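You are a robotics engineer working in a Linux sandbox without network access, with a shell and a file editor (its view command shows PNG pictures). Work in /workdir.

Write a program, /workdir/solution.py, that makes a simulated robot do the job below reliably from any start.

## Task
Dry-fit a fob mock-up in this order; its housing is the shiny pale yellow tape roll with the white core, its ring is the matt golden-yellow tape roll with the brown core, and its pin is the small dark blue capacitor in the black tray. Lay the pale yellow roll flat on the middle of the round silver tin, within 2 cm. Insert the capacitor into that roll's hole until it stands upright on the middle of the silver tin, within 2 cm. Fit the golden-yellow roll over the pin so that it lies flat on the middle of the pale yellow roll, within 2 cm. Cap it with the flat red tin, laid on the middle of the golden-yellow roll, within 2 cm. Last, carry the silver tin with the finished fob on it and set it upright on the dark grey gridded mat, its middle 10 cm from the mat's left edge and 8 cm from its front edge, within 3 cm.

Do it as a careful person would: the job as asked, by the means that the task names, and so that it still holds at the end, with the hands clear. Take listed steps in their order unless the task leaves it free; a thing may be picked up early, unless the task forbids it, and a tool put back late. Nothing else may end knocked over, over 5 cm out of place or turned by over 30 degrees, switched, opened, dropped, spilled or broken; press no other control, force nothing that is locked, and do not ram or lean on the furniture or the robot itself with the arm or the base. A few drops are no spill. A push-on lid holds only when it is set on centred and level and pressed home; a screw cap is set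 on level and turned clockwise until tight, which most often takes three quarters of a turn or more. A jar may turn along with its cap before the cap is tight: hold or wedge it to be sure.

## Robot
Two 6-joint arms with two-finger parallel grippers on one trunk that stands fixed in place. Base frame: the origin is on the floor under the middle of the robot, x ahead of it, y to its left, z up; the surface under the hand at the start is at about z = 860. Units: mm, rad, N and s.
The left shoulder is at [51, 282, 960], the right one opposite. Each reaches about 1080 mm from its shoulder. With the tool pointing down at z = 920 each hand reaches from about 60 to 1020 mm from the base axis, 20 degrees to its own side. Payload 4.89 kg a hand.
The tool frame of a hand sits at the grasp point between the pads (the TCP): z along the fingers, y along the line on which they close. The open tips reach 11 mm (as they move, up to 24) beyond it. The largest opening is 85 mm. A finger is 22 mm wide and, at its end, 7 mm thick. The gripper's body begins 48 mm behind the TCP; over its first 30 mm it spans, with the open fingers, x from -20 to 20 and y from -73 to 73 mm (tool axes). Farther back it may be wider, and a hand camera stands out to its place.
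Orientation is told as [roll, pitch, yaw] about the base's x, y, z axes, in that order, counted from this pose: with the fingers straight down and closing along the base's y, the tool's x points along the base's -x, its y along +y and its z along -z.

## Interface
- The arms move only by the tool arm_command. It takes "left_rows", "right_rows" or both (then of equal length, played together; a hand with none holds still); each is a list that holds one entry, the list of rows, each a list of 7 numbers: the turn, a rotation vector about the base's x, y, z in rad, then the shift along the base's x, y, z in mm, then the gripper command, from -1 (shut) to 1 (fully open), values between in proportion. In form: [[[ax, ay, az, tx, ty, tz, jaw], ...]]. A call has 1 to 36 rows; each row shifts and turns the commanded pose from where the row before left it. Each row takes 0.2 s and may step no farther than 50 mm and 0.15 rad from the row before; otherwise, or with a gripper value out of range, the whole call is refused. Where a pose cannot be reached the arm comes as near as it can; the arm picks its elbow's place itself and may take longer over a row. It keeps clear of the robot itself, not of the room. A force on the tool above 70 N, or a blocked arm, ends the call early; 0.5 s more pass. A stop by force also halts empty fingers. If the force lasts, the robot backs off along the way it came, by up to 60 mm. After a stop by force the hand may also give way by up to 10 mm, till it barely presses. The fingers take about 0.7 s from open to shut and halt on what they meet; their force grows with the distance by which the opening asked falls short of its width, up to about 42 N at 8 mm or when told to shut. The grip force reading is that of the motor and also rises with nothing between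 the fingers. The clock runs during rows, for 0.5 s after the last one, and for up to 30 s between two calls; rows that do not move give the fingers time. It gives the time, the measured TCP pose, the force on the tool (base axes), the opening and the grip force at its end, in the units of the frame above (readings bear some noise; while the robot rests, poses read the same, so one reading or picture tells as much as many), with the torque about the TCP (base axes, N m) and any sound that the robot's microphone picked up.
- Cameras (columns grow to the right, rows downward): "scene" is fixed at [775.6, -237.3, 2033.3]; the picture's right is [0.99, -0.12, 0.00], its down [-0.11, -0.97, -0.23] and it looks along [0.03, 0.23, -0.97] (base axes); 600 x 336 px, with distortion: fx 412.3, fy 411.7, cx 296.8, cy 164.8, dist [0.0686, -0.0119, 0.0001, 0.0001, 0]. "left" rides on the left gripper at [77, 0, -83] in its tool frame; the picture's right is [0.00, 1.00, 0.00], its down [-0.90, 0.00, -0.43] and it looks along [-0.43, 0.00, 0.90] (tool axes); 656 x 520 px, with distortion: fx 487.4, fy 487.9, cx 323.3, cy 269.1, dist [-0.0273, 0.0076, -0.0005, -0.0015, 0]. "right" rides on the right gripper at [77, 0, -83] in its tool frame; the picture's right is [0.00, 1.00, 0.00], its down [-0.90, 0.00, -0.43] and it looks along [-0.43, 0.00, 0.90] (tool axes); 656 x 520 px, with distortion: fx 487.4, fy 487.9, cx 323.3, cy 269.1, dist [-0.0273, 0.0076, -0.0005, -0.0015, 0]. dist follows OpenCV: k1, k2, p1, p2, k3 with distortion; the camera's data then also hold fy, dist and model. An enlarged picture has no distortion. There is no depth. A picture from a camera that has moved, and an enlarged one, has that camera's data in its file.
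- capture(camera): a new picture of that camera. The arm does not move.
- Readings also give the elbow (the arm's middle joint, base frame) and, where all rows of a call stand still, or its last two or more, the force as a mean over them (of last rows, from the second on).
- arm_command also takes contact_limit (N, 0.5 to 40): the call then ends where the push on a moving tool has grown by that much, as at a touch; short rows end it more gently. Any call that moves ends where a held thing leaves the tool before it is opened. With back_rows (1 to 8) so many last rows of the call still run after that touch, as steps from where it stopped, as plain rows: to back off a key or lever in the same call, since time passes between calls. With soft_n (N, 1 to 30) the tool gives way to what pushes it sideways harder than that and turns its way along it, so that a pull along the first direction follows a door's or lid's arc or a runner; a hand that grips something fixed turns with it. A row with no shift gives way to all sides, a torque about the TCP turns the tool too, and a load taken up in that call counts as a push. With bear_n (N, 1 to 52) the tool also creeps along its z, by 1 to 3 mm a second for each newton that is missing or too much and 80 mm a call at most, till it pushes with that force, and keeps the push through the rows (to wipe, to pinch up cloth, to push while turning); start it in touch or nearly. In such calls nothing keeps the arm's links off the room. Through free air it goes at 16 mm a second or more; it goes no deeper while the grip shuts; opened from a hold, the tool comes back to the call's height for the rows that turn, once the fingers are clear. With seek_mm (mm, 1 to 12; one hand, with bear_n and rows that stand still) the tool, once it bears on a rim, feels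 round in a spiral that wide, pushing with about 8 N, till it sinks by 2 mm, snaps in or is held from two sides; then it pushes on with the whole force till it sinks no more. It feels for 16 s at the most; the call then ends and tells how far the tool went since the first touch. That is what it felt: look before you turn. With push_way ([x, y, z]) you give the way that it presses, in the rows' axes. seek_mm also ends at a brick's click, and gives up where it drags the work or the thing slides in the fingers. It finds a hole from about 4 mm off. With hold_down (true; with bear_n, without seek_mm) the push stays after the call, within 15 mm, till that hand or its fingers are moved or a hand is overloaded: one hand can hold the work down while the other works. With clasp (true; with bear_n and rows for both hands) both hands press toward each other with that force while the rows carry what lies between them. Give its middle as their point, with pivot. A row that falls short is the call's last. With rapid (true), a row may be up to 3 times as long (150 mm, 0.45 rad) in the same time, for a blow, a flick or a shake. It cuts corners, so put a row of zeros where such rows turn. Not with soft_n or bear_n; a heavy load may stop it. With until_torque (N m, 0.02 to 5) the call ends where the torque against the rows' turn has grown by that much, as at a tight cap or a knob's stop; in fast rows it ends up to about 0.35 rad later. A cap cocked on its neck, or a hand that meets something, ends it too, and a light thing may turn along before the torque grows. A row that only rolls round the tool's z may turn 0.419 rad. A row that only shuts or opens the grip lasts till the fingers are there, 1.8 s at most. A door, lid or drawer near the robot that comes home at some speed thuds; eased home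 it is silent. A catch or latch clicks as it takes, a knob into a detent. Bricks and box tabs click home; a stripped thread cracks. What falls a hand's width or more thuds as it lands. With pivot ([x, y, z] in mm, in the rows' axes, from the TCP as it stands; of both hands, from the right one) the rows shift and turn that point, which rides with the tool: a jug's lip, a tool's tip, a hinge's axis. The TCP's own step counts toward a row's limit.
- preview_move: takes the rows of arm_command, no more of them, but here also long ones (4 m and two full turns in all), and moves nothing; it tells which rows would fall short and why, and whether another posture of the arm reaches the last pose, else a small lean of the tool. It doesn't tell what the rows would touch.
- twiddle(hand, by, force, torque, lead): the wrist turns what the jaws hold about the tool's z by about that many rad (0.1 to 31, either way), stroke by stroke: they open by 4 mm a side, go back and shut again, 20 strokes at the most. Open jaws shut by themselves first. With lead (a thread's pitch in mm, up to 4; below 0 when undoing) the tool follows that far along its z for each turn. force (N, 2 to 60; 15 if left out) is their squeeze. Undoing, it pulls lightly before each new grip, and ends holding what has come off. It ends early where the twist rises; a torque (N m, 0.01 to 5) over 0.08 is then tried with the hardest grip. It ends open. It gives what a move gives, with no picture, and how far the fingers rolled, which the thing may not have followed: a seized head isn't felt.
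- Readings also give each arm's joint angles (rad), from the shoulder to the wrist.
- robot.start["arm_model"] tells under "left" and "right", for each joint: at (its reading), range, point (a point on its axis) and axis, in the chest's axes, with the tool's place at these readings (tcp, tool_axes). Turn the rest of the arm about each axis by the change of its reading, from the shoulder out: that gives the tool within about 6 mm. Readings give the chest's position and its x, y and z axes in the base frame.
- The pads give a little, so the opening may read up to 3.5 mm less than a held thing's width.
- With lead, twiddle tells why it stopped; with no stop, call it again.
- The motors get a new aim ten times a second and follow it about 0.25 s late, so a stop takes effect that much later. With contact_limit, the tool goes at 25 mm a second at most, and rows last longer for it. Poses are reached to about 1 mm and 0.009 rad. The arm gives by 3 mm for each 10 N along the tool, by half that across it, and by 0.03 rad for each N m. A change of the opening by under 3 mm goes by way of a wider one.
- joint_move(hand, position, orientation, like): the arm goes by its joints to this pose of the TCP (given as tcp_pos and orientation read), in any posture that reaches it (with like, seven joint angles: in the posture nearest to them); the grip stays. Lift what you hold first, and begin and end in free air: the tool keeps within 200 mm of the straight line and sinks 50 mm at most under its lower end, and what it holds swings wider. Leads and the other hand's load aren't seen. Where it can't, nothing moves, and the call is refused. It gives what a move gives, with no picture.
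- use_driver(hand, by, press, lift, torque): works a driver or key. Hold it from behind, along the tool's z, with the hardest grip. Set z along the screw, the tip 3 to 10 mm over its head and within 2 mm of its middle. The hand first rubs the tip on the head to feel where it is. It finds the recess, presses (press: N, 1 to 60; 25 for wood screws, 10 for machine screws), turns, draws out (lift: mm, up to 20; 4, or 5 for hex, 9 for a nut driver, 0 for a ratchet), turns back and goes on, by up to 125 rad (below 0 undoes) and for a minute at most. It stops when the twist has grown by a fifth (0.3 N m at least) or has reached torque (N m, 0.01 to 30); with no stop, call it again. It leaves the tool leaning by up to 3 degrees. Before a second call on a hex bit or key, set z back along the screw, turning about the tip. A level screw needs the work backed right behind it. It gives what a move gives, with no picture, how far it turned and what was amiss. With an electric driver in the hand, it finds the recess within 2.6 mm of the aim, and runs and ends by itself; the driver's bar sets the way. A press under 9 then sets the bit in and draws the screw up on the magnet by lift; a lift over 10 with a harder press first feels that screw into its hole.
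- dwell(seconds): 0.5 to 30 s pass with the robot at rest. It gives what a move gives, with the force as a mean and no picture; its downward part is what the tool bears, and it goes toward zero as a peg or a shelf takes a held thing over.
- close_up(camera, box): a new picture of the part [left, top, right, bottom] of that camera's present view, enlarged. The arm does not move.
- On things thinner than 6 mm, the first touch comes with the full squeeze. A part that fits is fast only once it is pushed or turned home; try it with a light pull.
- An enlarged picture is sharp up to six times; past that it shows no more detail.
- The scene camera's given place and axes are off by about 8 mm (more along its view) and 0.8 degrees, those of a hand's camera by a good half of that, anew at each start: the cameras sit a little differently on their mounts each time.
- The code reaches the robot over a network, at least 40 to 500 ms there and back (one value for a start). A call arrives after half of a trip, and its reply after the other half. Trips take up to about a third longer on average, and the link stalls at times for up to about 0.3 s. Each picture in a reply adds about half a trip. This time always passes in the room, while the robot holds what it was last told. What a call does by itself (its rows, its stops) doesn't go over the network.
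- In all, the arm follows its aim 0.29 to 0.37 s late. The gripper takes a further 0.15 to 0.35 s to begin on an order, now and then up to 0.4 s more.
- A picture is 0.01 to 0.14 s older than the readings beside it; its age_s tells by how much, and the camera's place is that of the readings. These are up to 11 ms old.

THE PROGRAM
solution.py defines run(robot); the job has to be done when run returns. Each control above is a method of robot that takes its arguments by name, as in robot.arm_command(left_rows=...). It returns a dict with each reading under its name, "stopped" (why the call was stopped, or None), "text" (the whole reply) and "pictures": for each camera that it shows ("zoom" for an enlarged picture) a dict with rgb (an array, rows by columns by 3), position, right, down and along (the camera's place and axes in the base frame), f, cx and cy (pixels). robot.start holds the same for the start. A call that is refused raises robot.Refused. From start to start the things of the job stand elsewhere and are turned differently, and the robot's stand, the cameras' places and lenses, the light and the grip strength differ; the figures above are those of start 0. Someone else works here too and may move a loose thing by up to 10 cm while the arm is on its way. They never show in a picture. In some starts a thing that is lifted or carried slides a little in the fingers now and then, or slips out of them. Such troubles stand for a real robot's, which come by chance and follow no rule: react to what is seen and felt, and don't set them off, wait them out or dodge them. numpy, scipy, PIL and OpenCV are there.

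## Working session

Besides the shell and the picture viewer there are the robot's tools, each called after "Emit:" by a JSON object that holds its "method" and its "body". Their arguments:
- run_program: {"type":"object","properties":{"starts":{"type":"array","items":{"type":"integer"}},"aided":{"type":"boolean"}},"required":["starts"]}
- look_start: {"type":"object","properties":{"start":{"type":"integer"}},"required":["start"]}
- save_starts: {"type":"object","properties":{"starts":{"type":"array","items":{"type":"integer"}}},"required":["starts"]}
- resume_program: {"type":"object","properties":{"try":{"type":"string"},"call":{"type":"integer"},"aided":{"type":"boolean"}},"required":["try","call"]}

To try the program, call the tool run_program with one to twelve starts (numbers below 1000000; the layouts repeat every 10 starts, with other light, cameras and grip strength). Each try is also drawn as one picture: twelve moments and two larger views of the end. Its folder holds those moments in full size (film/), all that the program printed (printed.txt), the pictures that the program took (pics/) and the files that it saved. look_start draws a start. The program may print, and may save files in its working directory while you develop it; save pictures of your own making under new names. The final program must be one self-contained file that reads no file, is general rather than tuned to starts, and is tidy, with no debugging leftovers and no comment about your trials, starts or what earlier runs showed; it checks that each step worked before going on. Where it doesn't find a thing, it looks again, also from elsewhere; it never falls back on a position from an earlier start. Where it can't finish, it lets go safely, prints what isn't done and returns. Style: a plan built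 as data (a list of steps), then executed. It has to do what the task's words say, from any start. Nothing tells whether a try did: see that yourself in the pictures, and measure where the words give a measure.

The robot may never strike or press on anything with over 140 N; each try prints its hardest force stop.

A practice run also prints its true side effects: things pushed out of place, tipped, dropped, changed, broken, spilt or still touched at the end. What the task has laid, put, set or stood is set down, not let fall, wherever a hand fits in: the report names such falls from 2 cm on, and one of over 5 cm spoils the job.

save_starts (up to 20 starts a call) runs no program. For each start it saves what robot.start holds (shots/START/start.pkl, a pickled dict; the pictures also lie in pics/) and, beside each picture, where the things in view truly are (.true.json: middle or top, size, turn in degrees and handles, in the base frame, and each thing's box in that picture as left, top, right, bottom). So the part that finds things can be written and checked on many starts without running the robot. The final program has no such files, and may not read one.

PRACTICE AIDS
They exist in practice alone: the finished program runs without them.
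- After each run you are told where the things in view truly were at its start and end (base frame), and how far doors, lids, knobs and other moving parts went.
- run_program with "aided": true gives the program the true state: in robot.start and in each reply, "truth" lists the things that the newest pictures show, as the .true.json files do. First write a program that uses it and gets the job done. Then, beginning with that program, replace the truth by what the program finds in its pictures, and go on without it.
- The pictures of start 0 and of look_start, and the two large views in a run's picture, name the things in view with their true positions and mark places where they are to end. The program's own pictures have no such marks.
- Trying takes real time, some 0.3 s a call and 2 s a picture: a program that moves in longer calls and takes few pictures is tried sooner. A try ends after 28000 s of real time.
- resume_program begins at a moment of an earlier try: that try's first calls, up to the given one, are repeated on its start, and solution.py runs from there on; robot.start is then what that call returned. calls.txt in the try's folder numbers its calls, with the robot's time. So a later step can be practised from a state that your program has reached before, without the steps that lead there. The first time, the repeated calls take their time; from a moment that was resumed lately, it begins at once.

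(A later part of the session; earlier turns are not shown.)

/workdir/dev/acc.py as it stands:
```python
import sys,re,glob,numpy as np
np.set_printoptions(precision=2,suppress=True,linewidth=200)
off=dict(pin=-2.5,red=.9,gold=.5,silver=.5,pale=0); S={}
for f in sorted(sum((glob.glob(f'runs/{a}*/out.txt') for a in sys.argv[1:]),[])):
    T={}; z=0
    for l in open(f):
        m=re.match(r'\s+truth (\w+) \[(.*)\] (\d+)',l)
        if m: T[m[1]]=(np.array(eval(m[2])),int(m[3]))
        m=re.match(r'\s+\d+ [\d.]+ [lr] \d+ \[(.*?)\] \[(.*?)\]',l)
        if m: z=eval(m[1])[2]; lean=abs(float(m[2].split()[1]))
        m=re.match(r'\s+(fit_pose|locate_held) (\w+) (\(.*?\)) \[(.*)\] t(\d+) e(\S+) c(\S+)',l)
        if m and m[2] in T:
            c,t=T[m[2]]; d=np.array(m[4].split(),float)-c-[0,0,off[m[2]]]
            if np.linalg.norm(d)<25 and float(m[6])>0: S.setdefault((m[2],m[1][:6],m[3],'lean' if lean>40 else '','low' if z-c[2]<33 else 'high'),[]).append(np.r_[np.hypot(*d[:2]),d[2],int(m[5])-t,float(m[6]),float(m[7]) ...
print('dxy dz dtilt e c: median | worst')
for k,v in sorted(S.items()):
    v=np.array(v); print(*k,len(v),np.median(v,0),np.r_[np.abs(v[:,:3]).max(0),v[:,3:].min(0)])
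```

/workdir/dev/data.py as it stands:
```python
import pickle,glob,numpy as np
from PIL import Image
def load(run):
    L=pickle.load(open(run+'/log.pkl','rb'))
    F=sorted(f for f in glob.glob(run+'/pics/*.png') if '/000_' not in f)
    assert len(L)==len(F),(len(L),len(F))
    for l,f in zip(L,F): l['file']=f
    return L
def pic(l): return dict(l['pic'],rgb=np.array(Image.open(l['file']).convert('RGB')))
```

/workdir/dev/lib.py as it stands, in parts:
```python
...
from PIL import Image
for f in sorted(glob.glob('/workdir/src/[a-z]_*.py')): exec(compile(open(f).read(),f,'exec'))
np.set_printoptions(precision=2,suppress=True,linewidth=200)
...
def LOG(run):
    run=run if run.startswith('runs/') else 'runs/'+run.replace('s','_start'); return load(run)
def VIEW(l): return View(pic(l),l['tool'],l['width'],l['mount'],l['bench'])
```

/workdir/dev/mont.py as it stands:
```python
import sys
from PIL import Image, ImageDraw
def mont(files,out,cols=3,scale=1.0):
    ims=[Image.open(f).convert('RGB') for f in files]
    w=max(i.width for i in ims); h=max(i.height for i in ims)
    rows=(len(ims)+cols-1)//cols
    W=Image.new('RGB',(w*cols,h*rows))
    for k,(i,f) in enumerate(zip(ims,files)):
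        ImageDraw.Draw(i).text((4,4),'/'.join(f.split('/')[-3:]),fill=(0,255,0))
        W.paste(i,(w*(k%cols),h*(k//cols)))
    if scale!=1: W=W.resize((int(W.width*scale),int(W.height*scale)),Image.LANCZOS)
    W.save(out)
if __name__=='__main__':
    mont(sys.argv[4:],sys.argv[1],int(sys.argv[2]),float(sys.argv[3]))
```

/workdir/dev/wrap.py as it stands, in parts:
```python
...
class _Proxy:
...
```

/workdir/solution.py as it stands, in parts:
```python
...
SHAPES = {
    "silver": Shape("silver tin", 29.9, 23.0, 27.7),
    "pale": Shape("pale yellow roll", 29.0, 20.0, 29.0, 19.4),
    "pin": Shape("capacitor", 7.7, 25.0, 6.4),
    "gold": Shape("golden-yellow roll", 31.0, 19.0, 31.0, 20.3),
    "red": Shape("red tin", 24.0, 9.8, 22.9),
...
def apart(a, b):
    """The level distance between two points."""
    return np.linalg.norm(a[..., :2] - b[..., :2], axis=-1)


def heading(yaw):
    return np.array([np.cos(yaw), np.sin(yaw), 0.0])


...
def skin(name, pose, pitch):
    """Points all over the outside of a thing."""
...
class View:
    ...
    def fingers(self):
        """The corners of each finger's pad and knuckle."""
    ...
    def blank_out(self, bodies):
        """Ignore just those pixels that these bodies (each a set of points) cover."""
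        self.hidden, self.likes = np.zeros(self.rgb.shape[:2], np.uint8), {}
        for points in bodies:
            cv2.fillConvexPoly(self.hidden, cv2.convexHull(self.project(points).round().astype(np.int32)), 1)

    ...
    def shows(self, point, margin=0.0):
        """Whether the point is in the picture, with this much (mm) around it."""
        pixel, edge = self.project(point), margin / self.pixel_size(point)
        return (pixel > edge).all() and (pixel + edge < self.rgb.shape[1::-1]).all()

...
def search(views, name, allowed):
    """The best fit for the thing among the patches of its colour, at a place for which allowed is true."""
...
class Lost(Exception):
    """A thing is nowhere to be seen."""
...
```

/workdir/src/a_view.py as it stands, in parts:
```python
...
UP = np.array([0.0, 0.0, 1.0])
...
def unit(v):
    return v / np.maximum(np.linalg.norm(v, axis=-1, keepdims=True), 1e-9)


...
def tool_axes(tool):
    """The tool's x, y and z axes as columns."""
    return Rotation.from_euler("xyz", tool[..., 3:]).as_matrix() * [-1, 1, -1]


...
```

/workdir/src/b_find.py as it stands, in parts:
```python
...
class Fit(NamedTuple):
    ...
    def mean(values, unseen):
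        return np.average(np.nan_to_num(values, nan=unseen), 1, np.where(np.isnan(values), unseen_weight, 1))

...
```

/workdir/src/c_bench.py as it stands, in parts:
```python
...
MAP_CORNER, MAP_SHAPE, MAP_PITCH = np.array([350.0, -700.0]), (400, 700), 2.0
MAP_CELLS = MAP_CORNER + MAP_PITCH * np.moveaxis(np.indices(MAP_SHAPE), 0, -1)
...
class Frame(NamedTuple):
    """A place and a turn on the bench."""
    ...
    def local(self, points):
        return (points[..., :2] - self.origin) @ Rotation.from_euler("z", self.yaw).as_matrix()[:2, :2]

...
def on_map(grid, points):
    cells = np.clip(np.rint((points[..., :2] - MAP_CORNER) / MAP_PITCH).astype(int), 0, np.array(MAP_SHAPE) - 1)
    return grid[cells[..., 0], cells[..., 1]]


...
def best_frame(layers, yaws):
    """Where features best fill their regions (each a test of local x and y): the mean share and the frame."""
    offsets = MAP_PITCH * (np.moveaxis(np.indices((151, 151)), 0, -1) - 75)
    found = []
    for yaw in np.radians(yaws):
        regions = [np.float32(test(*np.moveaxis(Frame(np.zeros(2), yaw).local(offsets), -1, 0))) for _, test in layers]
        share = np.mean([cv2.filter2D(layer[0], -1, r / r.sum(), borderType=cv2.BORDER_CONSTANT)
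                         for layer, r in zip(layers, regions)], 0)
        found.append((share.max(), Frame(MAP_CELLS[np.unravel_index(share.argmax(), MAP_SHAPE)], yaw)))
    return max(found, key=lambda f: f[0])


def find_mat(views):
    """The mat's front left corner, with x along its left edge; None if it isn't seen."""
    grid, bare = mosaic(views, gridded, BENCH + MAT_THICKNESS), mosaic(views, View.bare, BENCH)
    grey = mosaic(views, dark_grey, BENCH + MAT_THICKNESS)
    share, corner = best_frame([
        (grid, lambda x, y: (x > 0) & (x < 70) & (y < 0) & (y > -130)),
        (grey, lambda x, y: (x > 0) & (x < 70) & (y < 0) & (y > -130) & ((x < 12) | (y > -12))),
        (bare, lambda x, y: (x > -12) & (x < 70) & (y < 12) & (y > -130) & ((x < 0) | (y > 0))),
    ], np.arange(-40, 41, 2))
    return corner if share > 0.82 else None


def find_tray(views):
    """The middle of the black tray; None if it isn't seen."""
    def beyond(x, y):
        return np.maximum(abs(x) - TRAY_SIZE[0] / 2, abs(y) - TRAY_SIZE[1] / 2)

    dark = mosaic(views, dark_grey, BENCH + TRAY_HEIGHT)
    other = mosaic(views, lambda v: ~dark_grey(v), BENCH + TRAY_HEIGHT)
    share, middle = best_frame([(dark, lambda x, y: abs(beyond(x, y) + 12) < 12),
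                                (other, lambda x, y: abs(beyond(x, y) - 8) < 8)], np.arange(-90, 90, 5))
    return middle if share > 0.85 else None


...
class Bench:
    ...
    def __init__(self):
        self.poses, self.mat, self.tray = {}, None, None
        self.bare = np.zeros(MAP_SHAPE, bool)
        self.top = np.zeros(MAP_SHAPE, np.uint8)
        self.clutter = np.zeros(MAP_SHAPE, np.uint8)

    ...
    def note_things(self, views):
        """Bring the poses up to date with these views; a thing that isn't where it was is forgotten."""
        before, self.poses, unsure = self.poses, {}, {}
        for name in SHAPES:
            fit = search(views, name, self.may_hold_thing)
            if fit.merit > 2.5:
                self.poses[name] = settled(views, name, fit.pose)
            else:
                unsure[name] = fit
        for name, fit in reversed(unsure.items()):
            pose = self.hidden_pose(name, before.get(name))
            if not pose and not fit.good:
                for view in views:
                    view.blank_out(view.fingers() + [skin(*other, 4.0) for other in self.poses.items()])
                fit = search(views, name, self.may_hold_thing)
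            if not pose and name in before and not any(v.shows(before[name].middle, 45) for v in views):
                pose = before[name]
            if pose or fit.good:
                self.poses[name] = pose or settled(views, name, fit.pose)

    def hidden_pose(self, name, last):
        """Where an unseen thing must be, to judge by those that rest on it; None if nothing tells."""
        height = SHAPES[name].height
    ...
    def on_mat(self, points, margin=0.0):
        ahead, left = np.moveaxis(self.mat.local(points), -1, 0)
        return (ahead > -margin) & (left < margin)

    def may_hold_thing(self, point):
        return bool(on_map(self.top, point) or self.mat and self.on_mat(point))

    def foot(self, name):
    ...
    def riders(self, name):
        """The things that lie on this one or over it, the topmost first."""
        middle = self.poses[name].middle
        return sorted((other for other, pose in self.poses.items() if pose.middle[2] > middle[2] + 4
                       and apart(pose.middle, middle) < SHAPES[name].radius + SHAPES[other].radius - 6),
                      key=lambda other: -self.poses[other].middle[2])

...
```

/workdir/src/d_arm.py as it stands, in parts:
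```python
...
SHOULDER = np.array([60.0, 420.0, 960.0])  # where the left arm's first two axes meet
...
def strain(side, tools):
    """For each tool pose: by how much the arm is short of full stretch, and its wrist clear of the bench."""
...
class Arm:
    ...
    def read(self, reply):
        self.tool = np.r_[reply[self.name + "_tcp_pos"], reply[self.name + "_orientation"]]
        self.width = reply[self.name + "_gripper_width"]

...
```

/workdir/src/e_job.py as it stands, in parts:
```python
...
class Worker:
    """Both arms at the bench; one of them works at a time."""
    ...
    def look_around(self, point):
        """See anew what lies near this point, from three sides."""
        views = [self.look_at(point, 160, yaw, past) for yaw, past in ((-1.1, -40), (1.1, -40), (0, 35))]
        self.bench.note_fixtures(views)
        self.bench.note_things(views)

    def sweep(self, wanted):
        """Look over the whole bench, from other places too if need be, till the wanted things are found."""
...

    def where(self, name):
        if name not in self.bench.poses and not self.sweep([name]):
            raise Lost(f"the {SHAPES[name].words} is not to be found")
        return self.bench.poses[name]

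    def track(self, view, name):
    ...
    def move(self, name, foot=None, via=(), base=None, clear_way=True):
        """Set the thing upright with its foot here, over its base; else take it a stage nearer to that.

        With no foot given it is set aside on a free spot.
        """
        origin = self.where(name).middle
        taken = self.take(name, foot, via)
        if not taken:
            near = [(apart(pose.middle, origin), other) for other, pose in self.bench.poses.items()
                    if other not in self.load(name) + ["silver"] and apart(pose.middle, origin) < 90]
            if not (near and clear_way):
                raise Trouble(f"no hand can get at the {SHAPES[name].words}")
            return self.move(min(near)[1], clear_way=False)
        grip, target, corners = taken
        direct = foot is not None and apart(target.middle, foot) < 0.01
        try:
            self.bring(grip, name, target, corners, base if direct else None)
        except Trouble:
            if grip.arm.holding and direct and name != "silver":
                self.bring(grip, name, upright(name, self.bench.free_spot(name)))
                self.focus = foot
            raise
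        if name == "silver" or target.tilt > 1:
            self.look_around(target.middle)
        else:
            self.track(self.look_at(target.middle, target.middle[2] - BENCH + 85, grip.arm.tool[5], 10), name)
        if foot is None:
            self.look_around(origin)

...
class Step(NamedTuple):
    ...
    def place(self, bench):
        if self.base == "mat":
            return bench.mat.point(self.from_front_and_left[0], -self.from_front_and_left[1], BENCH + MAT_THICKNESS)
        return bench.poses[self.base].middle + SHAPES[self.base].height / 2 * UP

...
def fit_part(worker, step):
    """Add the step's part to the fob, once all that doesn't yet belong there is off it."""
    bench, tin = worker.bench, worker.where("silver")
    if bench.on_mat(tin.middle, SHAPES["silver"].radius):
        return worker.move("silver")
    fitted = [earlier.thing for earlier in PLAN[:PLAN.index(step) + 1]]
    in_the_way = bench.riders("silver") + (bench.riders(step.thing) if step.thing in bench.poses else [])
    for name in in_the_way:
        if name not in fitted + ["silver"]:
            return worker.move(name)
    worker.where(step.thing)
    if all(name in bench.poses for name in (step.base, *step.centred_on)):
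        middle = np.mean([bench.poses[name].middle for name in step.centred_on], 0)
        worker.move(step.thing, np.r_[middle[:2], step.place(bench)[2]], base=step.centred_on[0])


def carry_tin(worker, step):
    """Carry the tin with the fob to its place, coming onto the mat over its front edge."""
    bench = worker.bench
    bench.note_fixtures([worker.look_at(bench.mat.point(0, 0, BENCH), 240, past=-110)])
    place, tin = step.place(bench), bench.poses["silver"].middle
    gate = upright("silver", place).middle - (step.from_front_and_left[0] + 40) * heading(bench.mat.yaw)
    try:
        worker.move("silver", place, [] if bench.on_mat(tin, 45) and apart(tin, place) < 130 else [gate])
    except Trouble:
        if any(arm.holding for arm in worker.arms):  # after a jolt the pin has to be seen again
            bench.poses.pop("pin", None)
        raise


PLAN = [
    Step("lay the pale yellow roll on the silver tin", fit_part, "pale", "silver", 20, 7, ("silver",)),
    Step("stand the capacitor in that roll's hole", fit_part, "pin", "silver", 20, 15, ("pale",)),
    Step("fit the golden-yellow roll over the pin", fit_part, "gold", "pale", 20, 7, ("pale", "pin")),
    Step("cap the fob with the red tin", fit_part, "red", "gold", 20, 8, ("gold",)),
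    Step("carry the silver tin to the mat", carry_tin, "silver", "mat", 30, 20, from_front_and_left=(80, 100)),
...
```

```bash
cd /workdir && python3 - <<'EOF'
def sub(f,a,b):
    s=open(f).read(); assert s.count(a)==1,(f,a,s.count(a)); open(f,'w').write(s.replace(a,b))
sub('src/c_bench.py','''(each a test of local x and y): the mean share and the frame."""''','''(each a test of local x and y): the least share and the frame."""''')
sub('src/c_bench.py','''        share = np.mean([cv2.filter2D(layer[0], -1, r / r.sum(), borderType=cv2.BORDER_CONSTANT)
                         for layer, r in zip(layers, regions)], 0)
        found.append((share.max(), Frame(MAP_CELLS[np.unravel_index(share.argmax(), MAP_SHAPE)], yaw)))
    return max(found, key=lambda f: f[0])
''','''        shares = np.dstack([cv2.filter2D(layer[0], -1, r / r.sum(), borderType=cv2.BORDER_CONSTANT)
                            for layer, r in zip(layers, regions)])
        cell = np.unravel_index(shares.sum(2).argmax(), MAP_SHAPE)
        found.append((shares[cell].sum(), shares[cell].min(), Frame(MAP_CELLS[cell], yaw)))
    return max(found, key=lambda f: f[0])[1:]
''')
sub('src/c_bench.py','''        (grey, lambda x, y: (x > 0) & (x < 70) & (y < 0) & (y > -130) & ((x < 12) | (y > -12))),
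        (bare, lambda x, y: (x > -12) & (x < 70) & (y < 12) & (y > -130) & ((x < 0) | (y > 0))),
    ], np.arange(-40, 41, 2))
    return corner if share > 0.82 else None''','''        (grey, lambda x, y: (x > 0) & (x < 12) & (y < 0) & (y > -130)),
        (grey, lambda x, y: (x > 0) & (x < 70) & (y < 0) & (y > -12)),
        (bare, lambda x, y: (x > -12) & (x < 0) & (y < 12) & (y > -130)),
        (bare, lambda x, y: (x > -12) & (x < 70) & (y < 12) & (y > 0)),
    ], np.arange(-40, 41, 2))
    return corner if share > 0.55 else None''')
EOF
cat > dev/t_mat.py <<'EOF'
exec(open('/workdir/dev/lib.py').read())
import re
bf=best_frame; last={}
def best_frame(l,y):
    r=bf(l,y); last['r']=r; return r
for run in sys.argv[1:]:
  for d in sorted(glob.glob('runs/'+run+'*')):
    L=LOG(d); txt=open(d+'/out.txt').read().split('\n')
    sets=[list(range(8))]; looks=[]
    for i,t in enumerate(txt):
        m=re.match(r'\s+look (\d+)',t)
        if m: looks.append(int(m[1]))
        if 'KNOWN' in t and len(looks)>8: sets.append(looks[-3:])
        if 'CHOOSE silver' in t: sets.append(looks[-1:])
    for s in sets[:7]:
        V=[VIEW(L[i]) for i in s]; T=L[s[-1]]['truth']
        t=time.time(); find_mat(V); sh,f=last['r']; c=np.array(T['mat']['centre'][:2])+[-225,300]
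        find_tray(V); sh2,f2=last['r']
        print(d[5:],s[0],len(s),f'mat {sh:.2f}',f.origin-c,round(np.degrees(f.yaw)),f'tray {sh2:.2f}',f2.origin-T['tray']['centre'][:2],f'{time.time()-t:.1f}s')
EOF
python3 dev/t_mat.py 011
```

```text
011_start20 0 8 mat 0.95 [ 1. -1.] 0 tray 0.95 [ 0. -2.] 3.1s
011_start20 14 3 mat 0.13 [  1. -59.] 0 tray 0.46 [ 160. -202.] 2.9s
011_start20 28 3 mat 0.15 [  -5. -187.] 4 tray 0.36 [  50. -362.] 2.9s
011_start20 41 1 mat 0.96 [ 1. -1.] 0 tray 0.85 [ 0. -2.] 2.9s
011_start20 52 3 mat 0.84 [ 1. -1.] 0 tray 0.51 [ 162. -378.] 3.1s
011_start21 0 8 mat 0.94 [ 1. -1.] 0 tray 0.94 [0. 0.] 3.1s
011_start21 21 3 mat 0.17 [  -1. -157.] 0 tray 0.37 [  50. -354.] 2.7s
011_start21 29 3 mat 0.94 [1. 1.] 0 tray 0.67 [  0. -10.] 2.7s
011_start21 37 3 mat 0.62 [ 1. -1.] 0 tray 0.49 [ 142. -186.] 2.7s
011_start21 45 3 mat 0.56 [ 1. -1.] 0 tray 0.49 [ 142. -186.] 2.7s
011_start21 54 3 mat 0.70 [ 1. -1.] 0 tray 0.48 [ 142. -182.] 2.8s
011_start21 63 3 mat 0.68 [ 1. -1.] 0 tray 0.48 [ 142. -184.] 2.7s
011_start22 0 8 mat 0.96 [ 1. -1.] 0 tray 0.90 [-2.  0.] 3.0s
011_start22 28 1 mat 0.98 [ 1. -1.] 0 tray 0.97 [-2.  0.] 2.8s
011_start22 39 3 mat 0.15 [ -1. -59.] 0 tray 0.50 [ 158. -380.] 2.7s
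011_start22 42 1 mat 0.15 [ -1. -61.] 0 tray 0.65 [ 158. -280.] 2.5s
011_start22 47 3 mat 0.97 [1. 1.] 0 tray 0.72 [ 146. -150.] 2.7s
011_start22 50 1 mat 0.98 [ 1. -1.] 0 tray 0.98 [-2.  0.] 2.6s
011_start22 52 3 mat 0.97 [1. 1.] 0 tray 0.69 [  0. -12.] 2.7s
```

View /workdir/start0/pics/000_scene.png

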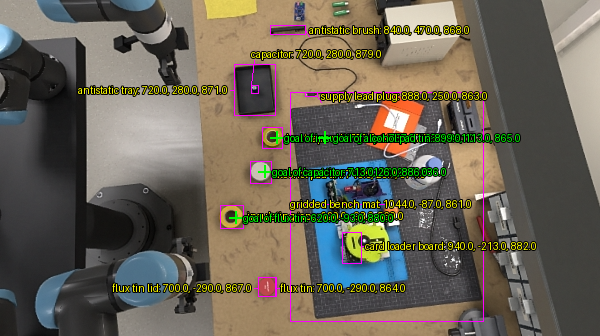

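```bash
cd /workdir && ls runs/011_start21 runs/011_start21/film | head -40; grep -n "" runs/011_start21/out.txt | grep -E "Step|Trouble|CHOOSE|search pin" | cut -c1-150 | head -40
```

```text
runs/011_start21:
calls.txt
film
film.png
log.pkl
out.txt
pics
printed.txt
solution.py

runs/011_start21/film:
00_0s.png
01_29s.png
02_68s.png
03_90s.png
04_115s.png
05_148s.png
06_191s.png
07_240s.png
08_298s.png
09_352s.png
10_433s.png
11_523s.png
31:       search pin () [670.7 280.3 876.4] t1 e0.90 c0.69
38:Step: lay the pale yellow roll on the silver tin
39:  CHOOSE pale ('right', 'cost 4 [ 564.9 -156.5  882.9] [  0.   0. -15.] open 83 ->', '[673.   64.1 893. ] t0') 0.1s
70:Step: stand the capacitor in that roll's hole
71:  CHOOSE pin ('left', 'cost 3 [670.7 280.3 905.2] [0. 0. 0.] open 40 ->', '[672.7  61.9 895.5] t0') 0.1s
111:       search pin () [670.5  62.2 889.6] t2 e0.92 c0.85
113:Step: fit the golden-yellow roll over the pin
114:  CHOOSE gold ('left', 'cost 2 [549.1 -54.  880.9] [0. 0. 0.] open 85 ->', '[668.7  62.2 912.5] t0') 0.1s
125:Trouble: the golden-yellow roll is not seen where it should be
137:       search pin () [642.8  54.4 931.3] t20 e0.19 c0.13
142:       search pin () None
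144:Step: stand the capacitor in that roll's hole
166:       search pin () [668.2  62.4 895.5] t3 e0.80 c0.51
173:  CHOOSE pin None 0.1s
174:  CHOOSE pale ('left', 'cost 0 [672.5  63.  906.5] [0. 0. 0.] open 83 ->', '[650. -28. 870.] t0') 0.1s
212:       search pin () [668.   61.8 895. ] t1 e0.97 c0.62
218:Step: lay the pale yellow roll on the silver tin
219:  CHOOSE pin ('left', 'cost 0 [668.1  61.8 923.8] [0. 0. 0.] open 40 ->', '[576.   48.  872.5] t0') 0.1s
260:       search pin () [573.3  48.2 872.1] t0 e0.97 c0.73
266:Step: lay the pale yellow roll on the silver tin
267:  CHOOSE pale ('left', 'cost 4 [651.  -27.9 883.2] [ 0.  0. 30.] open 83 ->', '[673.2  64.  893. ] t0') 0.1s
303:Trouble: the pale yellow roll is not seen where it should be
316:       search pin () [573.3  48.2 872.3] t0 e0.98 c0.74
323:Step: lay the pale yellow roll on the silver tin
324:  CHOOSE pale ('left', 'cost 4 [685.8 -29.9 883.4] [  0.   0. -30.] open 83 ->', '[673.1  64.  893. ] t0') 0.1s
358:Trouble: the pale yellow roll is not seen where it should be
371:       search pin () [573.3  47.9 872.6] t1 e0.98 c0.70
377:Step: lay the pale yellow roll on the silver tin
378:  CHOOSE pale ('left', 'cost 4 [696.7 -28.2 883.5] [  0.   0. -30.] open 83 ->', '[673.2  64.6 893. ] t0') 0.1s
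409:Step: stand the capacitor in that roll's hole
410:  CHOOSE pin ('left', 'cost 1 [573.3  48.  901.2] [0. 0. 0.] open 40 ->', '[672.8  64.1 895.5] t0') 0.1s
446:       search pin () [672.8  65.  891.3] t2 e0.87 c0.84
448:Step: fit the golden-yellow roll over the pin
449:  CHOOSE gold ('left', 'cost 2 [ 559.5 -141.4  880.3] [0. 0. 0.] open 85 ->', '[672.1  64.6 912.5] t0') 0.1s
481:Step: cap the fob with the red tin
482:  CHOOSE red ('right', 'cost 2 [ 650.1 -290.8  886.6] [0. 0. 0.] open 71 ->', '[673.   64.1 926.9] t0') 0.1s
518:Step: carry the silver tin to the mat
522:  CHOOSE silver ('left', 'cost -171 [673.2  73.9 879.8] [ 0. 66. 90.] open 85 ->', '[850.  112.  873.5] t0') 0.1s
639:       search pin () [ 866.8 -191.1  874.8] t123 e0.81 c0.52
```

```bash
cd /workdir && python3 - <<'EOF'
def sub(f,a,b):
    s=open(f).read(); assert s.count(a)==1,(f,a,s.count(a)); open(f,'w').write(s.replace(a,b))
sub('src/c_bench.py','share > 0.55','share > 0.5')
sub('src/c_bench.py','share > 0.85','share > 0.8')
sub('src/c_bench.py','''        self.poses, self.mat, self.tray = {}, None, None
''','''        self.poses, self.last_seen, self.mat, self.tray = {}, {}, None, None
''')
sub('src/c_bench.py','''        before, self.poses, unsure = self.poses, {}, {}
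''','''        before, self.poses, unsure = self.poses, {}, {}
        self.last_seen.update((name, pose.middle) for name, pose in before.items())

        def likely(point):
            return self.may_hold_thing(point) and apart(point, self.last_seen.get(name, point)) < 250

''')
sub('src/c_bench.py','''            if not pose and not fit.good:
                for view in views:
                    view.blank_out(view.fingers() + [skin(*other, 4.0) for other in self.poses.items()])
                fit = search(views, name, self.may_hold_thing)
            if not pose and name in before and not any(v.shows(before[name].middle, 45) for v in views):
                pose = before[name]
''','''            if not pose and name in before and not any(v.shows(before[name].middle, 45) for v in views):
                pose = before[name]
            if not pose and not (fit.good and likely(fit.pose.middle)):
                for view in views:
                    view.blank_out(view.fingers() + [skin(*other, 4.0) for other in self.poses.items()])
                fit = search(views, name, likely)
''')
sub('src/c_bench.py','''        return bool(on_map(self.top, point) or self.mat and self.on_mat(point))
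''','''        if self.mat and self.on_mat(point):
            return self.mat.local(point)[0] < 200 and not on_map(self.clutter, point - 25 * heading(self.mat.yaw))
        return bool(on_map(self.top, point))
''')
sub('src/e_job.py','''    def where(self, name):
        if name not in self.bench.poses and not self.sweep([name]):
            raise Lost(f"the {SHAPES[name].words} is not to be found")
        return self.bench.poses[name]
''','''    def find(self, name):
        """Look for a thing where it was last seen, and then all over the bench."""
        if name in self.bench.last_seen:
            self.look_around(self.bench.last_seen[name])
        if name not in self.bench.poses and not self.sweep([name]):
            raise Lost(f"the {SHAPES[name].words} is not to be found")
''')
sub('src/e_job.py','''        origin = self.where(name).middle
''','''        origin = self.bench.poses[name].middle
''')
sub('src/e_job.py','''    bench, tin = worker.bench, worker.where("silver")
    if bench.on_mat(tin.middle, SHAPES["silver"].radius):
        return worker.move("silver")
    fitted = [earlier.thing for earlier in PLAN[:PLAN.index(step) + 1]]
    in_the_way = bench.riders("silver") + (bench.riders(step.thing) if step.thing in bench.poses else [])
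    for name in in_the_way:
        if name not in fitted + ["silver"]:
            return worker.move(name)
    worker.where(step.thing)
    if all(name in bench.poses for name in (step.base, *step.centred_on)):
        middle = np.mean([bench.poses[name].middle for name in step.centred_on], 0)
        worker.move(step.thing, np.r_[middle[:2], step.place(bench)[2]], base=step.centred_on[0])
''','''    bench = worker.bench
    if "silver" not in bench.poses:
        return worker.find("silver")
    if bench.on_mat(bench.poses["silver"].middle, SHAPES["silver"].radius):
        return worker.move("silver")
    fitted = [earlier.thing for earlier in PLAN[:PLAN.index(step) + 1]]
    for name in bench.riders("silver") + (bench.riders(step.thing) if step.thing in bench.poses else []):
        if name not in fitted + ["silver"]:
            return worker.move(name)
    if step.thing not in bench.poses:
        return worker.find(step.thing)
    middle = np.mean([bench.poses[name].middle for name in step.centred_on], 0)
    return worker.move(step.thing, np.r_[middle[:2], step.place(bench)[2]], base=step.centred_on[0])
''')
EOF
cat > dev/drop.py <<'EOF'
rng=np.random.default_rng(_S['seed']); victim=rng.choice(VICTIMS); frac=rng.uniform(*FRAC); done=[False]
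bear=Worker.bear; cmd=_Proxy.arm_command; legs=[0]
def bear2(w,arm,name,path,**o):
    if name==victim and not done[0] and 'contact_limit' not in o and len(path)>1:
        legs[0]+=1
        if name!='silver' or legs[0]>=1+int(frac*5): done[0]=True; _S['drop']=True; print('FAULT',victim,round(frac,2))
    return bear(w,arm,name,path,**o)
def cmd2(s,**k):
    if not _S.pop('drop',False): return cmd(s,**k)
    key='left_rows' if 'left_rows' in k else 'right_rows'; rows=[list(r) for r in k[key][0]]; jaw=rows[0][6]
    n=min(int(frac*len(rows)),len(rows)-1) if victim!='silver' else 0; rows=rows[:n+2]
    for r in rows[n:]: r[6]=min(1,2*(2*SHAPES[victim].radius+12)/85-1)
    cmd(s,**{key:[rows]}); cmd(s,**{key:[[[0,0,0,0,0,0 if victim=='silver' else 25,rows[-1][6]]]]})
    r=cmd(s,**{key:[[[0]*6+[jaw]]]}); r['stopped']='left the tool'; return r
Worker.bear=bear2; _Proxy.arm_command=cmd2
EOF
cat > dev/build.py <<'EOF'
import glob,sys
core=''.join(open(f).read() for f in sorted(glob.glob('/workdir/src/[a-z]_*.py')))
mode=sys.argv[1] if len(sys.argv)>1 else 'final'
if mode!='final':
    faults=('\n'.join(sys.argv[2:])+'\n'+open(f'/workdir/dev/{mode}.py').read()).replace('\n','\n    ') if mode!='dev' else 'pass'
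    core+=open('/workdir/dev/wrap.py').read().replace('FAULTS',faults)
compile(core,'s','exec'); open('/workdir/solution.py','w').write(core); print(mode,core.count('\n'),'lines')
EOF
python3 dev/build.py dev
```

```text
dev 1313 lines
```

Emit:
{"method": "run_program", "body": {"starts": [23,24,25,26,32], "aided": true}}

```text
start 23: the program ran to its end; ended at 238 s after 119 calls; force stops 0; side effects: none; picture: runs/012_start23/film.png
truly, at the start (base frame, mm): heat tape roll middle [592.0, 90.0, 870.0], turned 63.0 degrees; alcohol pad tin middle [726.0, -16.0, 871.0], turned 90.0 degrees; capacitor middle [720.0, 230.0, 879.0], turned -90.0 degrees; insulating tape middle [697.0, -438.0, 869.0], turned 117.0 degrees; flux tin middle [700.0, -340.0, 864.0], turned -90.0 degrees; gridded bench mat middle [1044.0, -137.0, 861.0], turned -90.0 degrees; antistatic tray middle [720.0, 230.0, 871.0], turned -90.0 degrees; flux tin lid middle [700.0, -340.0, 867.0], turned -90.0 degrees
truly, at the end (base frame, mm): heat tape roll middle [899.0, 60.0, 895.0], turned 60.0 degrees; alcohol pad tin middle [899.0, 61.0, 873.0], turned 87.0 degrees; insulating tape middle [898.0, 61.0, 914.0], turned 115.0 degrees; flux tin middle [895.0, 61.0, 928.0], turned -92.0 degrees; gridded bench mat middle [1044.0, -137.0, 861.0], turned -90.0 degrees; cleaning cloth middle [668.0, 568.0, 861.0], its own corners [[582.0, 643.0, 861.0], [594.0, 486.0, 861.0], [750.0, 495.0, 861.0], [739.0, 652.0, 861.0]], 100% lying open; antistatic tray middle [720.0, 230.0, 871.0], turned -90.0 degrees
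truly, parts that move: disc hub turns from 0 (shut) to 360 (open) degrees: -0 at the start, -0 to -0 on the way, -0 at the end; reset lever turns from 0 (shut) to 22 (open) degrees: -0 at the start, -0 to -0 on the way, -0 at the end; fan rotor turns from 0 (shut) to 360 (open) degrees: 0 at the start, 0 to 0 on the way, 0 at the end; voltage dial turns from 0 (shut) to 240 (open) degrees: 0 at the start, 0 to 0 on the way, 0 at the end; fan push switch slides from 0 (shut) to 3 (open) mm: -0 at the start, -0 to -0 on the way, -0 at the end
All steps are done.

start 24: the program ran to its end; ended at 232 s after 121 calls; force stops 0; side effects: none; picture: runs/012_start24/film.png
truly, at the start (base frame, mm): heat tape roll middle [732.0, -265.0, 870.0], turned 156.0 degrees; alcohol pad tin middle [724.0, 29.0, 871.0], turned 129.0 degrees; capacitor middle [720.0, 230.0, 879.0], turned -90.0 degrees; insulating tape middle [608.0, -140.0, 869.0], turned 16.0 degrees; flux tin middle [700.0, -340.0, 864.0], turned -90.0 degrees; gridded bench mat middle [1044.0, -137.0, 861.0], turned -90.0 degrees; flux tin lid middle [700.0, -340.0, 867.0], turned -90.0 degrees; antistatic tray middle [720.0, 230.0, 871.0], turned -90.0 degrees; card loader board middle [940.0, -263.0, 882.0], turned -88.0 degrees; disc hub middle [970.0, -253.0, 919.0], turned to -0.0 degrees (shut 0.0, open 360.0); four-port controller board middle [926.0, -124.0, 882.0], turned -90.0 degrees; supply lead plug middle [888.0, 200.0, 863.0], turned -90.0 degrees; reset lever middle [920.0, -72.0, 894.0], turned to -0.0 degrees (shut 0.0, open 22.0); printed drive tray middle [980.0, -255.0, 897.0], turned -90.0 degrees; perforated steel shield middle [973.0, -240.0, 871.0],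 turned -90.0 degrees
truly, at the end (base frame, mm): heat tape roll middle [901.0, 60.0, 895.0], turned -179.0 degrees; alcohol pad tin middle [901.0, 61.0, 873.0], turned 154.0 degrees; insulating tape middle [898.0, 61.0, 914.0], turned 40.0 degrees; flux tin middle [896.0, 60.0, 928.0], turned -65.0 degrees; gridded bench mat middle [1044.0, -137.0, 861.0], turned -90.0 degrees; antistatic tray middle [720.0, 230.0, 871.0], turned -90.0 degrees
truly, parts that move: disc hub turns from 0 (shut) to 360 (open) degrees: -0 at the start, -0 to -0 on the way, -0 at the end; reset lever turns from 0 (shut) to 22 (open) degrees: -0 at the start, -0 to -0 on the way, -0 at the end; fan rotor turns from 0 (shut) to 360 (open) degrees: 0 at the start, 0 to 0 on the way, 0 at the end; voltage dial turns from 0 (shut) to 240 (open) degrees: 0 at the start, 0 to 0 on the way, 0 at the end; output button slides from 0 (shut) to 2 (open) mm: -0 at the start, -0 to -0 on the way, -0 at the end; bench supply power switch turns from -12 (shut) to 12 (open) degrees: -12 at the start, -12 to -12 on the way, -12 at the end; fan push switch slides from 0 (shut) to 3 (open) mm: -0 at the start, -0 to -0 on the way, -0 at the end
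All steps are done.

start 25: the program ran to its end; ended at 250 s after 138 calls; force stops 0; side effects: none; picture: runs/012_start25/film.png
truly, at the start (base frame, mm): heat tape roll middle [543.0, -35.0, 870.0], turned -180.0 degrees; alcohol pad tin middle [649.0, 109.0, 871.0], turned -119.0 degrees; capacitor middle [670.0, 330.0, 879.0], turned -90.0 degrees; insulating tape middle [645.0, -364.0, 869.0], turned 56.0 degrees; flux tin middle [650.0, -240.0, 864.0], turned -90.0 degrees; gridded bench mat middle [994.0, -37.0, 861.0], turned -90.0 degrees; flux tin lid middle [650.0, -240.0, 867.0], turned -90.0 degrees; antistatic tray middle [670.0, 330.0, 871.0], turned -90.0 degrees; fine screwdriver middle [771.0, -476.0, 865.0], turned 92.0 degrees; fine screwdriver middle [788.0, -480.0, 865.0], turned 90.0 degrees; fine screwdriver middle [805.0, -484.0, 865.0], turned 88.0 degrees; card adapter middle [892.0, -154.0, 909.0], turned -88.0 degrees; card loader board middle [890.0, -163.0, 882.0], turned -88.0 degrees; solder reel middle [842.0, -505.0, 873.0], turned -90.0 degrees; green test board middle [885.0, -435.0, 865.0], turned -86.0 degrees; disc hub middle [920.0, -153.0, 919.0], turned to -0.0 degrees (shut 0.0, open 360.0)
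truly, at the end (base frame, mm): heat tape roll middle [853.0, 161.0, 895.0], turned 178.0 degrees; alcohol pad tin middle [852.0, 161.0, 873.0], turned -119.0 degrees; insulating tape middle [853.0, 162.0, 914.0], turned 56.0 degrees; flux tin middle [852.0, 162.0, 928.0], turned -90.0 degrees; gridded bench mat middle [994.0, -37.0, 861.0], turned -90.0 degrees; antistatic tray middle [670.0, 330.0, 871.0], turned -90.0 degrees; fine screwdriver middle [771.0, -476.0, 865.0], turned 92.0 degrees; fine screwdriver middle [788.0, -480.0, 865.0], turned 90.0 degrees
truly, parts that move: disc hub turns from 0 (shut) to 360 (open) degrees: -0 at the start, -0 to -0 on the way, -0 at the end; reset lever turns from 0 (shut) to 22 (open) degrees: -0 at the start, -0 to -0 on the way, -0 at the end; fan push switch slides from 0 (shut) to 3 (open) mm: -0 at the start, -0 to -0 on the way, -0 at the end; voltage dial turns from 0 (shut) to 240 (open) degrees: 0 at the start, 0 to 0 on the way, 0 at the end; fan rotor turns from 0 (shut) to 360 (open) degrees: 0 at the start, 0 to 0 on the way, 0 at the end
Trouble: the left arm was stopped: stopped in row 14 (left hand): the force on the tool changed by as much as
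All steps are done.

start 26: the program ran to its end; ended at 302 s after 151 calls; force stops 0; side effects: none; picture: runs/012_start26/film.png
truly, at the start (base frame, mm): heat tape roll middle [773.0, -190.0, 870.0], turned -74.0 degrees; alcohol pad tin middle [715.0, 77.0, 871.0], turned -136.0 degrees; capacitor middle [720.0, 280.0, 879.0], turned -90.0 degrees; insulating tape middle [584.0, -204.0, 869.0], turned -129.0 degrees; flux tin middle [700.0, -290.0, 864.0], turned -90.0 degrees; gridded bench mat middle [1044.0, -87.0, 861.0], turned -90.0 degrees; antistatic tray middle [720.0, 280.0, 871.0], turned -90.0 degrees; flux tin lid middle [700.0, -290.0, 867.0], turned -90.0 degrees; supply lead plug middle [888.0, 250.0, 863.0], turned -90.0 degrees; reset lever middle [920.0, -22.0, 894.0], turned to -0.0 degrees (shut 0.0, open 22.0); antistatic brush middle [840.0, 470.0, 868.0], turned 0.0 degrees; four-port controller board middle [926.0, -74.0, 882.0], turned -90.0 degrees
truly, at the end (base frame, mm): heat tape roll middle [900.0, 113.0, 895.0], turned -51.0 degrees; alcohol pad tin middle [901.0, 113.0, 873.0], turned -113.0 degrees; insulating tape middle [896.0, 112.0, 914.0], turned -82.0 degrees; flux tin middle [895.0, 111.0, 928.0], turned -67.0 degrees; gridded bench mat middle [1044.0, -87.0, 861.0], turned -90.0 degrees; antistatic tray middle [720.0, 280.0, 871.0], turned -90.0 degrees; cleaning cloth middle [669.0, 618.0, 861.0], its own corners [[582.0, 693.0, 861.0], [594.0, 536.0, 861.0], [750.0, 545.0, 861.0], [739.0, 702.0, 861.0]], 100% lying open
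truly, parts that move: reset lever turns from 0 (shut) to 22 (open) degrees: -0 at the start, -0 to -0 on the way, -0 at the end; disc hub turns from 0 (shut) to 360 (open) degrees: -0 at the start, -0 to -0 on the way, -0 at the end; fan rotor turns from 0 (shut) to 360 (open) degrees: 0 at the start, 0 to 0 on the way, 0 at the end; voltage dial turns from 0 (shut) to 240 (open) degrees: 0 at the start, 0 to 0 on the way, 0 at the end; fan push switch slides from 0 (shut) to 3 (open) mm: -0 at the start, -0 to -0 on the way, -0 at the end
Trouble: the pale yellow roll is not seen where it should be
All steps are done.

start 32: the program ran to its end; ended at 256 s after 131 calls; force stops 0; side effects: none; picture: runs/012_start32/film.png
truly, at the start (base frame, mm): heat tape roll middle [727.0, -10.0, 870.0], turned 179.0 degrees; alcohol pad tin middle [720.0, 83.0, 871.0], turned -140.0 degrees; capacitor middle [770.0, 280.0, 879.0], turned -90.0 degrees; insulating tape middle [707.0, -210.0, 869.0], turned -22.0 degrees; flux tin middle [750.0, -290.0, 864.0], turned -90.0 degrees; gridded bench mat middle [1094.0, -87.0, 861.0], turned -90.0 degrees; flux tin lid middle [750.0, -290.0, 867.0], turned -90.0 degrees; antistatic tray middle [770.0, 280.0, 871.0], turned -90.0 degrees
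truly, at the end (base frame, mm): heat tape roll middle [949.0, 112.0, 895.0], turned -140.0 degrees; alcohol pad tin middle [950.0, 110.0, 873.0], turned -100.0 degrees; insulating tape middle [948.0, 113.0, 914.0], turned 18.0 degrees; flux tin middle [946.0, 111.0, 928.0], turned -50.0 degrees; gridded bench mat middle [1094.0, -87.0, 861.0], turned -90.0 degrees; antistatic tray middle [770.0, 282.0, 871.0], turned -90.0 degrees
truly, parts that move: disc hub turns from 0 (shut) to 360 (open) degrees: -0 at the start, -0 to -0 on the way, -0 at the end; fan rotor turns from 0 (shut) to 360 (open) degrees: 0 at the start, 0 to 0 on the way, 0 at the end; voltage dial turns from 0 (shut) to 240 (open) degrees: 0 at the start, 0 to 0 on the way, 0 at the end; reset lever turns from 0 (shut) to 22 (open) degrees: -0 at the start, -0 to -0 on the way, -0 at the end; fan push switch slides from 0 (shut) to 3 (open) mm: -0 at the start, -0 to -0 on the way, -0 at the end
All steps are done.
```

```bash
cd /workdir && grep -B9 -A3 "^Trouble" runs/012_start25/out.txt | cut -c1-170; echo ------; grep -n "truth tray" runs/012_start32/out.txt; grep -B7 -A1 "truth tray" runs/012_start32/out.txt | grep -v "truth [pgrls]" | cut -c1-150 | tail -20; python3 dev/acc.py 012
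```

```text
  KNOWN {'silver': '[649.2 108.4 871.5] t0', 'pale': '[542.8 -35.6 869.5] t5', 'pin': '[670.5 329.6 876.4] t0', 'gold': '[ 644.5 -364.8  869.5] t0', 'red': '[ 649.3 -240.
Step: lay the pale yellow roll on the silver tin
  CHOOSE pale ('left', 'cost 6 [544.1 -35.3 882.8] [ 0.   6.  10.4] open 83 ->', '[649.2 108.4 893. ] t0') 0.1s
    19 40.1 l 12 [545.0, -36.0, 950.8] [-0.  6. 10.] w 85.2 0.0 F [-0.5, -0.6, 0.4] 
      look 8
       fit_pose pale () [543.8 -35.4 869.1] t1 e0.98 c0.97
       fit_pose pale (2,) [544.  -35.4 869.5] t5 e0.69 c0.98
    21 43.8 l 14 [545.8, -35.3, 890.1] [-0.  6. 10.] w 85.2 0.1 F [0.4, 0.4, 1.2] stopped in row 14 (left hand): the force on the tool changed
        truth pale [567.0, -80.0, 870.0] 0
Trouble: the left arm was stopped: stopped in row 14 (left hand): the force on the tool changed by as much as was asked; the commanded pose now lies on the row's line, as
    22 44.7 l 1 [545.8, -34.4, 890.2] [-0.  6. 10.] w 85.2 0.0 F [-1.7, -0.5, 0.5] 
        truth pale [567.0, -79.0, 870.0] 0
    23 46.9 l 7 [545.0, -34.0, 989.7] [-0.  6. 10.] w 85.2 0.0 F [-0.2, 0.0, 0.0] 
------
8:        truth tray [770.0, 280.0, 871.0] 0
209:        truth tray [771.0, 280.0, 871.0] 0
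227:        truth tray [770.0, 282.0, 871.0] 0
        truth mat [1094.0, -87.0, 861.0] 0
        truth tray [770.0, 280.0, 871.0] 0
    1 2.5 l 8 [431.0, 400.6, 1111.2] [-0.  0.  0.] w 85.2 0.1 F [0.3, 0.8, 0.0] 
--
    97 190.5 l 20 [727.2, 90.7, 968.3] [-1. 66. 53.] w 85.1 0.1 F [0.3, 0.1, 0.0] 
      look 33
       fit_pose red () [719.3  86.5 927. ] t3 e0.95 c0.90
       fit_pose red (2,) [719.2  86.2 926.9] t0 e0.93 c0.91
    99 195.5 l 18 [727.3, 93.2, 881.1] [ 0. 65. 54.] w 85.1 0.0 F [0.3, -0.7, 3.2] 
    100 196.6 l 1 [727.3, 91.9, 880.8] [ 1. 66. 55.] w 85.1 0.1 F [0.5, 0.7, 6.2] 
    101 197.8 l 1 [727.7, 91.9, 879.9] [ 0. 65. 54.] w 85.1 0.1 F [-1.9, -0.1, 6.6] 
        truth tray [771.0, 280.0, 871.0] 0
      look 34
--
    104 202.0 l 1 [727.0, 91.6, 879.1] [-0. 68. 54.] w 60.0 19.6 F [-0.4, -1.4, 4.6] 
        truth tray [770.0, 282.0, 871.0] 0
    105 203.8 l 4 [743.7, 97.9, 898.7] [-0. 67. 60.] w 60.0 19.4 F [0.5, 0.1, -1.7] 
dxy dz dtilt e c: median | worst
gold fit_po ()  high 11 [ 0.86 -0.1   0.    0.98  0.98] [1.26 0.7  1.   0.95 0.92]
gold fit_po ()  low 6 [ 0.8  -0.1   0.    0.98  0.94] [1.32 0.4  0.   0.96 0.83]
gold fit_po (2,)  high 20 [0.92 0.   0.   0.95 0.94] [1.27 0.3  0.   0.85 0.86]
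gold fit_po (2,)  low 6 [0.78 0.1  0.   0.98 0.95] [1.41 0.3  0.   0.97 0.85]
gold fit_po (3,)  high 6 [0.5  0.1  0.   0.96 0.98] [0.94 0.3  0.   0.93 0.96]
gold locate ()  low 14 [ 0.66 -0.4   0.    0.95  0.76] [1.34 0.8  0.   0.93 0.58]
pale fit_po ()  high 13 [ 0.58 -0.7   0.    0.98  0.95] [1.73 1.1  1.   0.47 0.45]
pale fit_po ()  low 5 [ 0.57 -0.5   0.    0.82  0.72] [1.55 0.6  0.   0.8  0.67]
pale fit_po (2,)  high 26 [0.91 0.   0.   0.95 0.93] [1.63 1.   5.   0.69 0.34]
pale fit_po (2,)  low 6 [ 0.84 -0.05  0.    0.83  0.73] [1.84 1.   0.   0.76 0.68]
pale fit_po (3,)  high 6 [0.27 0.05 0.   0.95 0.98] [1.03 1.   0.   0.89 0.93]
pale locate ()  low 10 [ 1.09 -0.4   0.    0.83  0.56] [1.97 0.7  0.   0.8  0.32]
pin fit_po ()  high 10 [0.96 0.05 1.5  0.95 0.91] [2.5  7.   7.   0.6  0.19]
pin fit_po ()  low 5 [ 1.34 -0.7   1.    0.98  0.93] [2.5  1.5  1.   0.89 0.92]
pin fit_po (2,)  high 10 [0.91 0.   0.   0.92 0.89] [3.21 0.2  0.   0.5  0.13]
pin fit_po (2,)  low 5 [0.85 0.   0.   0.98 0.93] [1.49 0.2  0.   0.97 0.92]
pin fit_po (3,)  high 6 [ 0.53 -0.05  0.    0.96  0.82] [1.14 0.2  0.   0.83 0.68]
pin locate ()  low 13 [ 2.93 -3.8   0.    0.95  0.68] [3.79 5.2  1.   0.89 0.61]
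red fit_po ()  high 10 [0.74 1.45 3.   0.93 0.95] [1.49 2.5  4.   0.83 0.89]
red fit_po ()  low 5 [0.73 0.1  1.   0.86 0.97] [1.04 0.9  2.   0.81 0.92]
red fit_po () lean high 5 [1.66 0.1  3.   0.9  0.91] [2.35 1.3  6.   0.78 0.9 ]
red fit_po () lean low 5 [ 1.22 -1.3   0.    0.78  0.88] [1.58 1.7  1.   0.64 0.85]
red fit_po (2,)  high 10 [ 0.74 -0.1   0.    0.78  0.96] [1.39 0.5  0.   0.71 0.91]
red fit_po (2,)  low 5 [ 0.51 -0.4   0.    0.92  0.97] [1.   0.5  0.   0.77 0.92]
red fit_po (2,) lean high 5 [ 1.56 -0.    0.    0.8   0.93] [2.21 0.3  0.   0.77 0.9 ]
red fit_po (2,) lean low 5 [ 1.02 -0.    0.    0.5   0.91] [1.8  0.3  0.   0.42 0.88]
red fit_po (3,)  high 10 [ 0.62 -0.3   0.    0.89  0.95] [1.12 0.8  0.   0.83 0.75]
red locate ()  low 14 [ 1.71 -1.8   0.    0.83  0.64] [3.21 2.7  2.   0.79 0.41]
red locate (3,) lean low 36 [ 1.19 -1.4   0.    0.82  0.87] [1.97 2.2  0.   0.71 0.85]
silver fit_po (2,)  high 5 [0.82 0.   0.   0.95 0.3 ] [1.57 0.   0.   0.67 0.06]
silver fit_po (3,)  high 6 [0.61 0.   0.   0.89 1.  ] [1.49 0.   0.   0.76 0.99]
```

```bash
cd /workdir && ls runs/012_start32/film; sed -n 195,232p runs/012_start32/out.txt | grep -v "truth [pgrl]" | cut -c1-130; python3 - <<'EOF'
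exec(open('/workdir/dev/lib.py').read())
t=np.array([[727.3,93.2,880,0,np.radians(66),np.radians(54)]])
print(strain(1,t))
axes = tool_axes(t); ahead, along = -axes[..., 0], axes[..., 2]
wrist = t[:, :3] - 242 * along - SHOULDER
az = np.arctan2(wrist[:, 1], wrist[:, 0]) + np.arcsin(133.3 / np.hypot(*wrist[:, :2].T))
out = np.stack([np.cos(az), np.sin(az), 0 * az], -1); link = unit(np.cross(along, np.cross(UP, out)))
print(wrist+SHOULDER, wrist-100*link+SHOULDER, np.degrees(az))
EOF
```

```text
00_0s.png
01_22s.png
02_49s.png
03_59s.png
04_76s.png
05_94s.png
06_113s.png
07_136s.png
08_164s.png
09_183s.png
10_217s.png
11_256s.png
       fit_pose red () [717.3  84.9 928.1] t3 e0.94 c0.91
       fit_pose red (2,) [717.7  85.  926.9] t0 e0.75 c0.91
Step: carry the silver tin to the mat
    94 179.2 r 17 [429.7, -401.0, 1098.7] [ 0.  0. -0.] w 84.6 0.2 F [0.1, 0.4, 1.2] 
    95 182.5 l 12 [761.7, 210.8, 1100.1] [0. 0. 0.] w 85.1 0.2 F [0.9, 0.7, -0.9] 
      look 32
  CHOOSE silver ('left', 'cost -172 [725.9  90.4 879.8] [ 0. 66. 54.] open 85 ->', '[950.  112.  873.5] t0') 0.1s
    97 190.5 l 20 [727.2, 90.7, 968.3] [-1. 66. 53.] w 85.1 0.1 F [0.3, 0.1, 0.0] 
      look 33
       fit_pose red () [719.3  86.5 927. ] t3 e0.95 c0.90
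       fit_pose red (2,) [719.2  86.2 926.9] t0 e0.93 c0.91
    99 195.5 l 18 [727.3, 93.2, 881.1] [ 0. 65. 54.] w 85.1 0.0 F [0.3, -0.7, 3.2] 
    100 196.6 l 1 [727.3, 91.9, 880.8] [ 1. 66. 55.] w 85.1 0.1 F [0.5, 0.7, 6.2] 
    101 197.8 l 1 [727.7, 91.9, 879.9] [ 0. 65. 54.] w 85.1 0.1 F [-1.9, -0.1, 6.6] 
        truth tray [771.0, 280.0, 871.0] 0
      look 34
       fit_pose red () [718.1  85.  925.5] t0 e0.78 c0.88
       fit_pose red (2,) [718.7  85.4 926.9] t0 e0.50 c0.93
    103 200.7 l 1 [727.8, 91.6, 880.1] [-0. 66. 54.] w 60.0 6.7 F [-0.6, -1.1, 7.1] 
        truth silver [721.0, 82.0, 872.0] 0
    104 202.0 l 1 [727.0, 91.6, 879.1] [-0. 68. 54.] w 60.0 19.6 F [-0.4, -1.4, 4.6] 
        truth silver [720.0, 82.0, 871.0] 0
        truth tray [770.0, 282.0, 871.0] 0
    105 203.8 l 4 [743.7, 97.9, 898.7] [-0. 67. 60.] w 60.0 19.4 F [0.5, 0.1, -1.7] 
        truth silver [738.0, 87.0, 891.0] 0
(array([61.15]), array([107.39]))
[[857.25 272.06 978.43]] [[ 795.89  273.18 1057.39]] [-1.05]
```

```bash
cd /workdir && python3 -c "
from PIL import Image
print(Image.open('runs/012_start32/film/10_217s.png').size)
"; python3 dev/mont.py /tmp/m.png 2 1 runs/012_start32/film/10_217s.png runs/012_start23/film/10_*.png runs/012_start24/film/10_*.png runs/012_start32/film/05_*.png
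```

```text
(640, 400)
```

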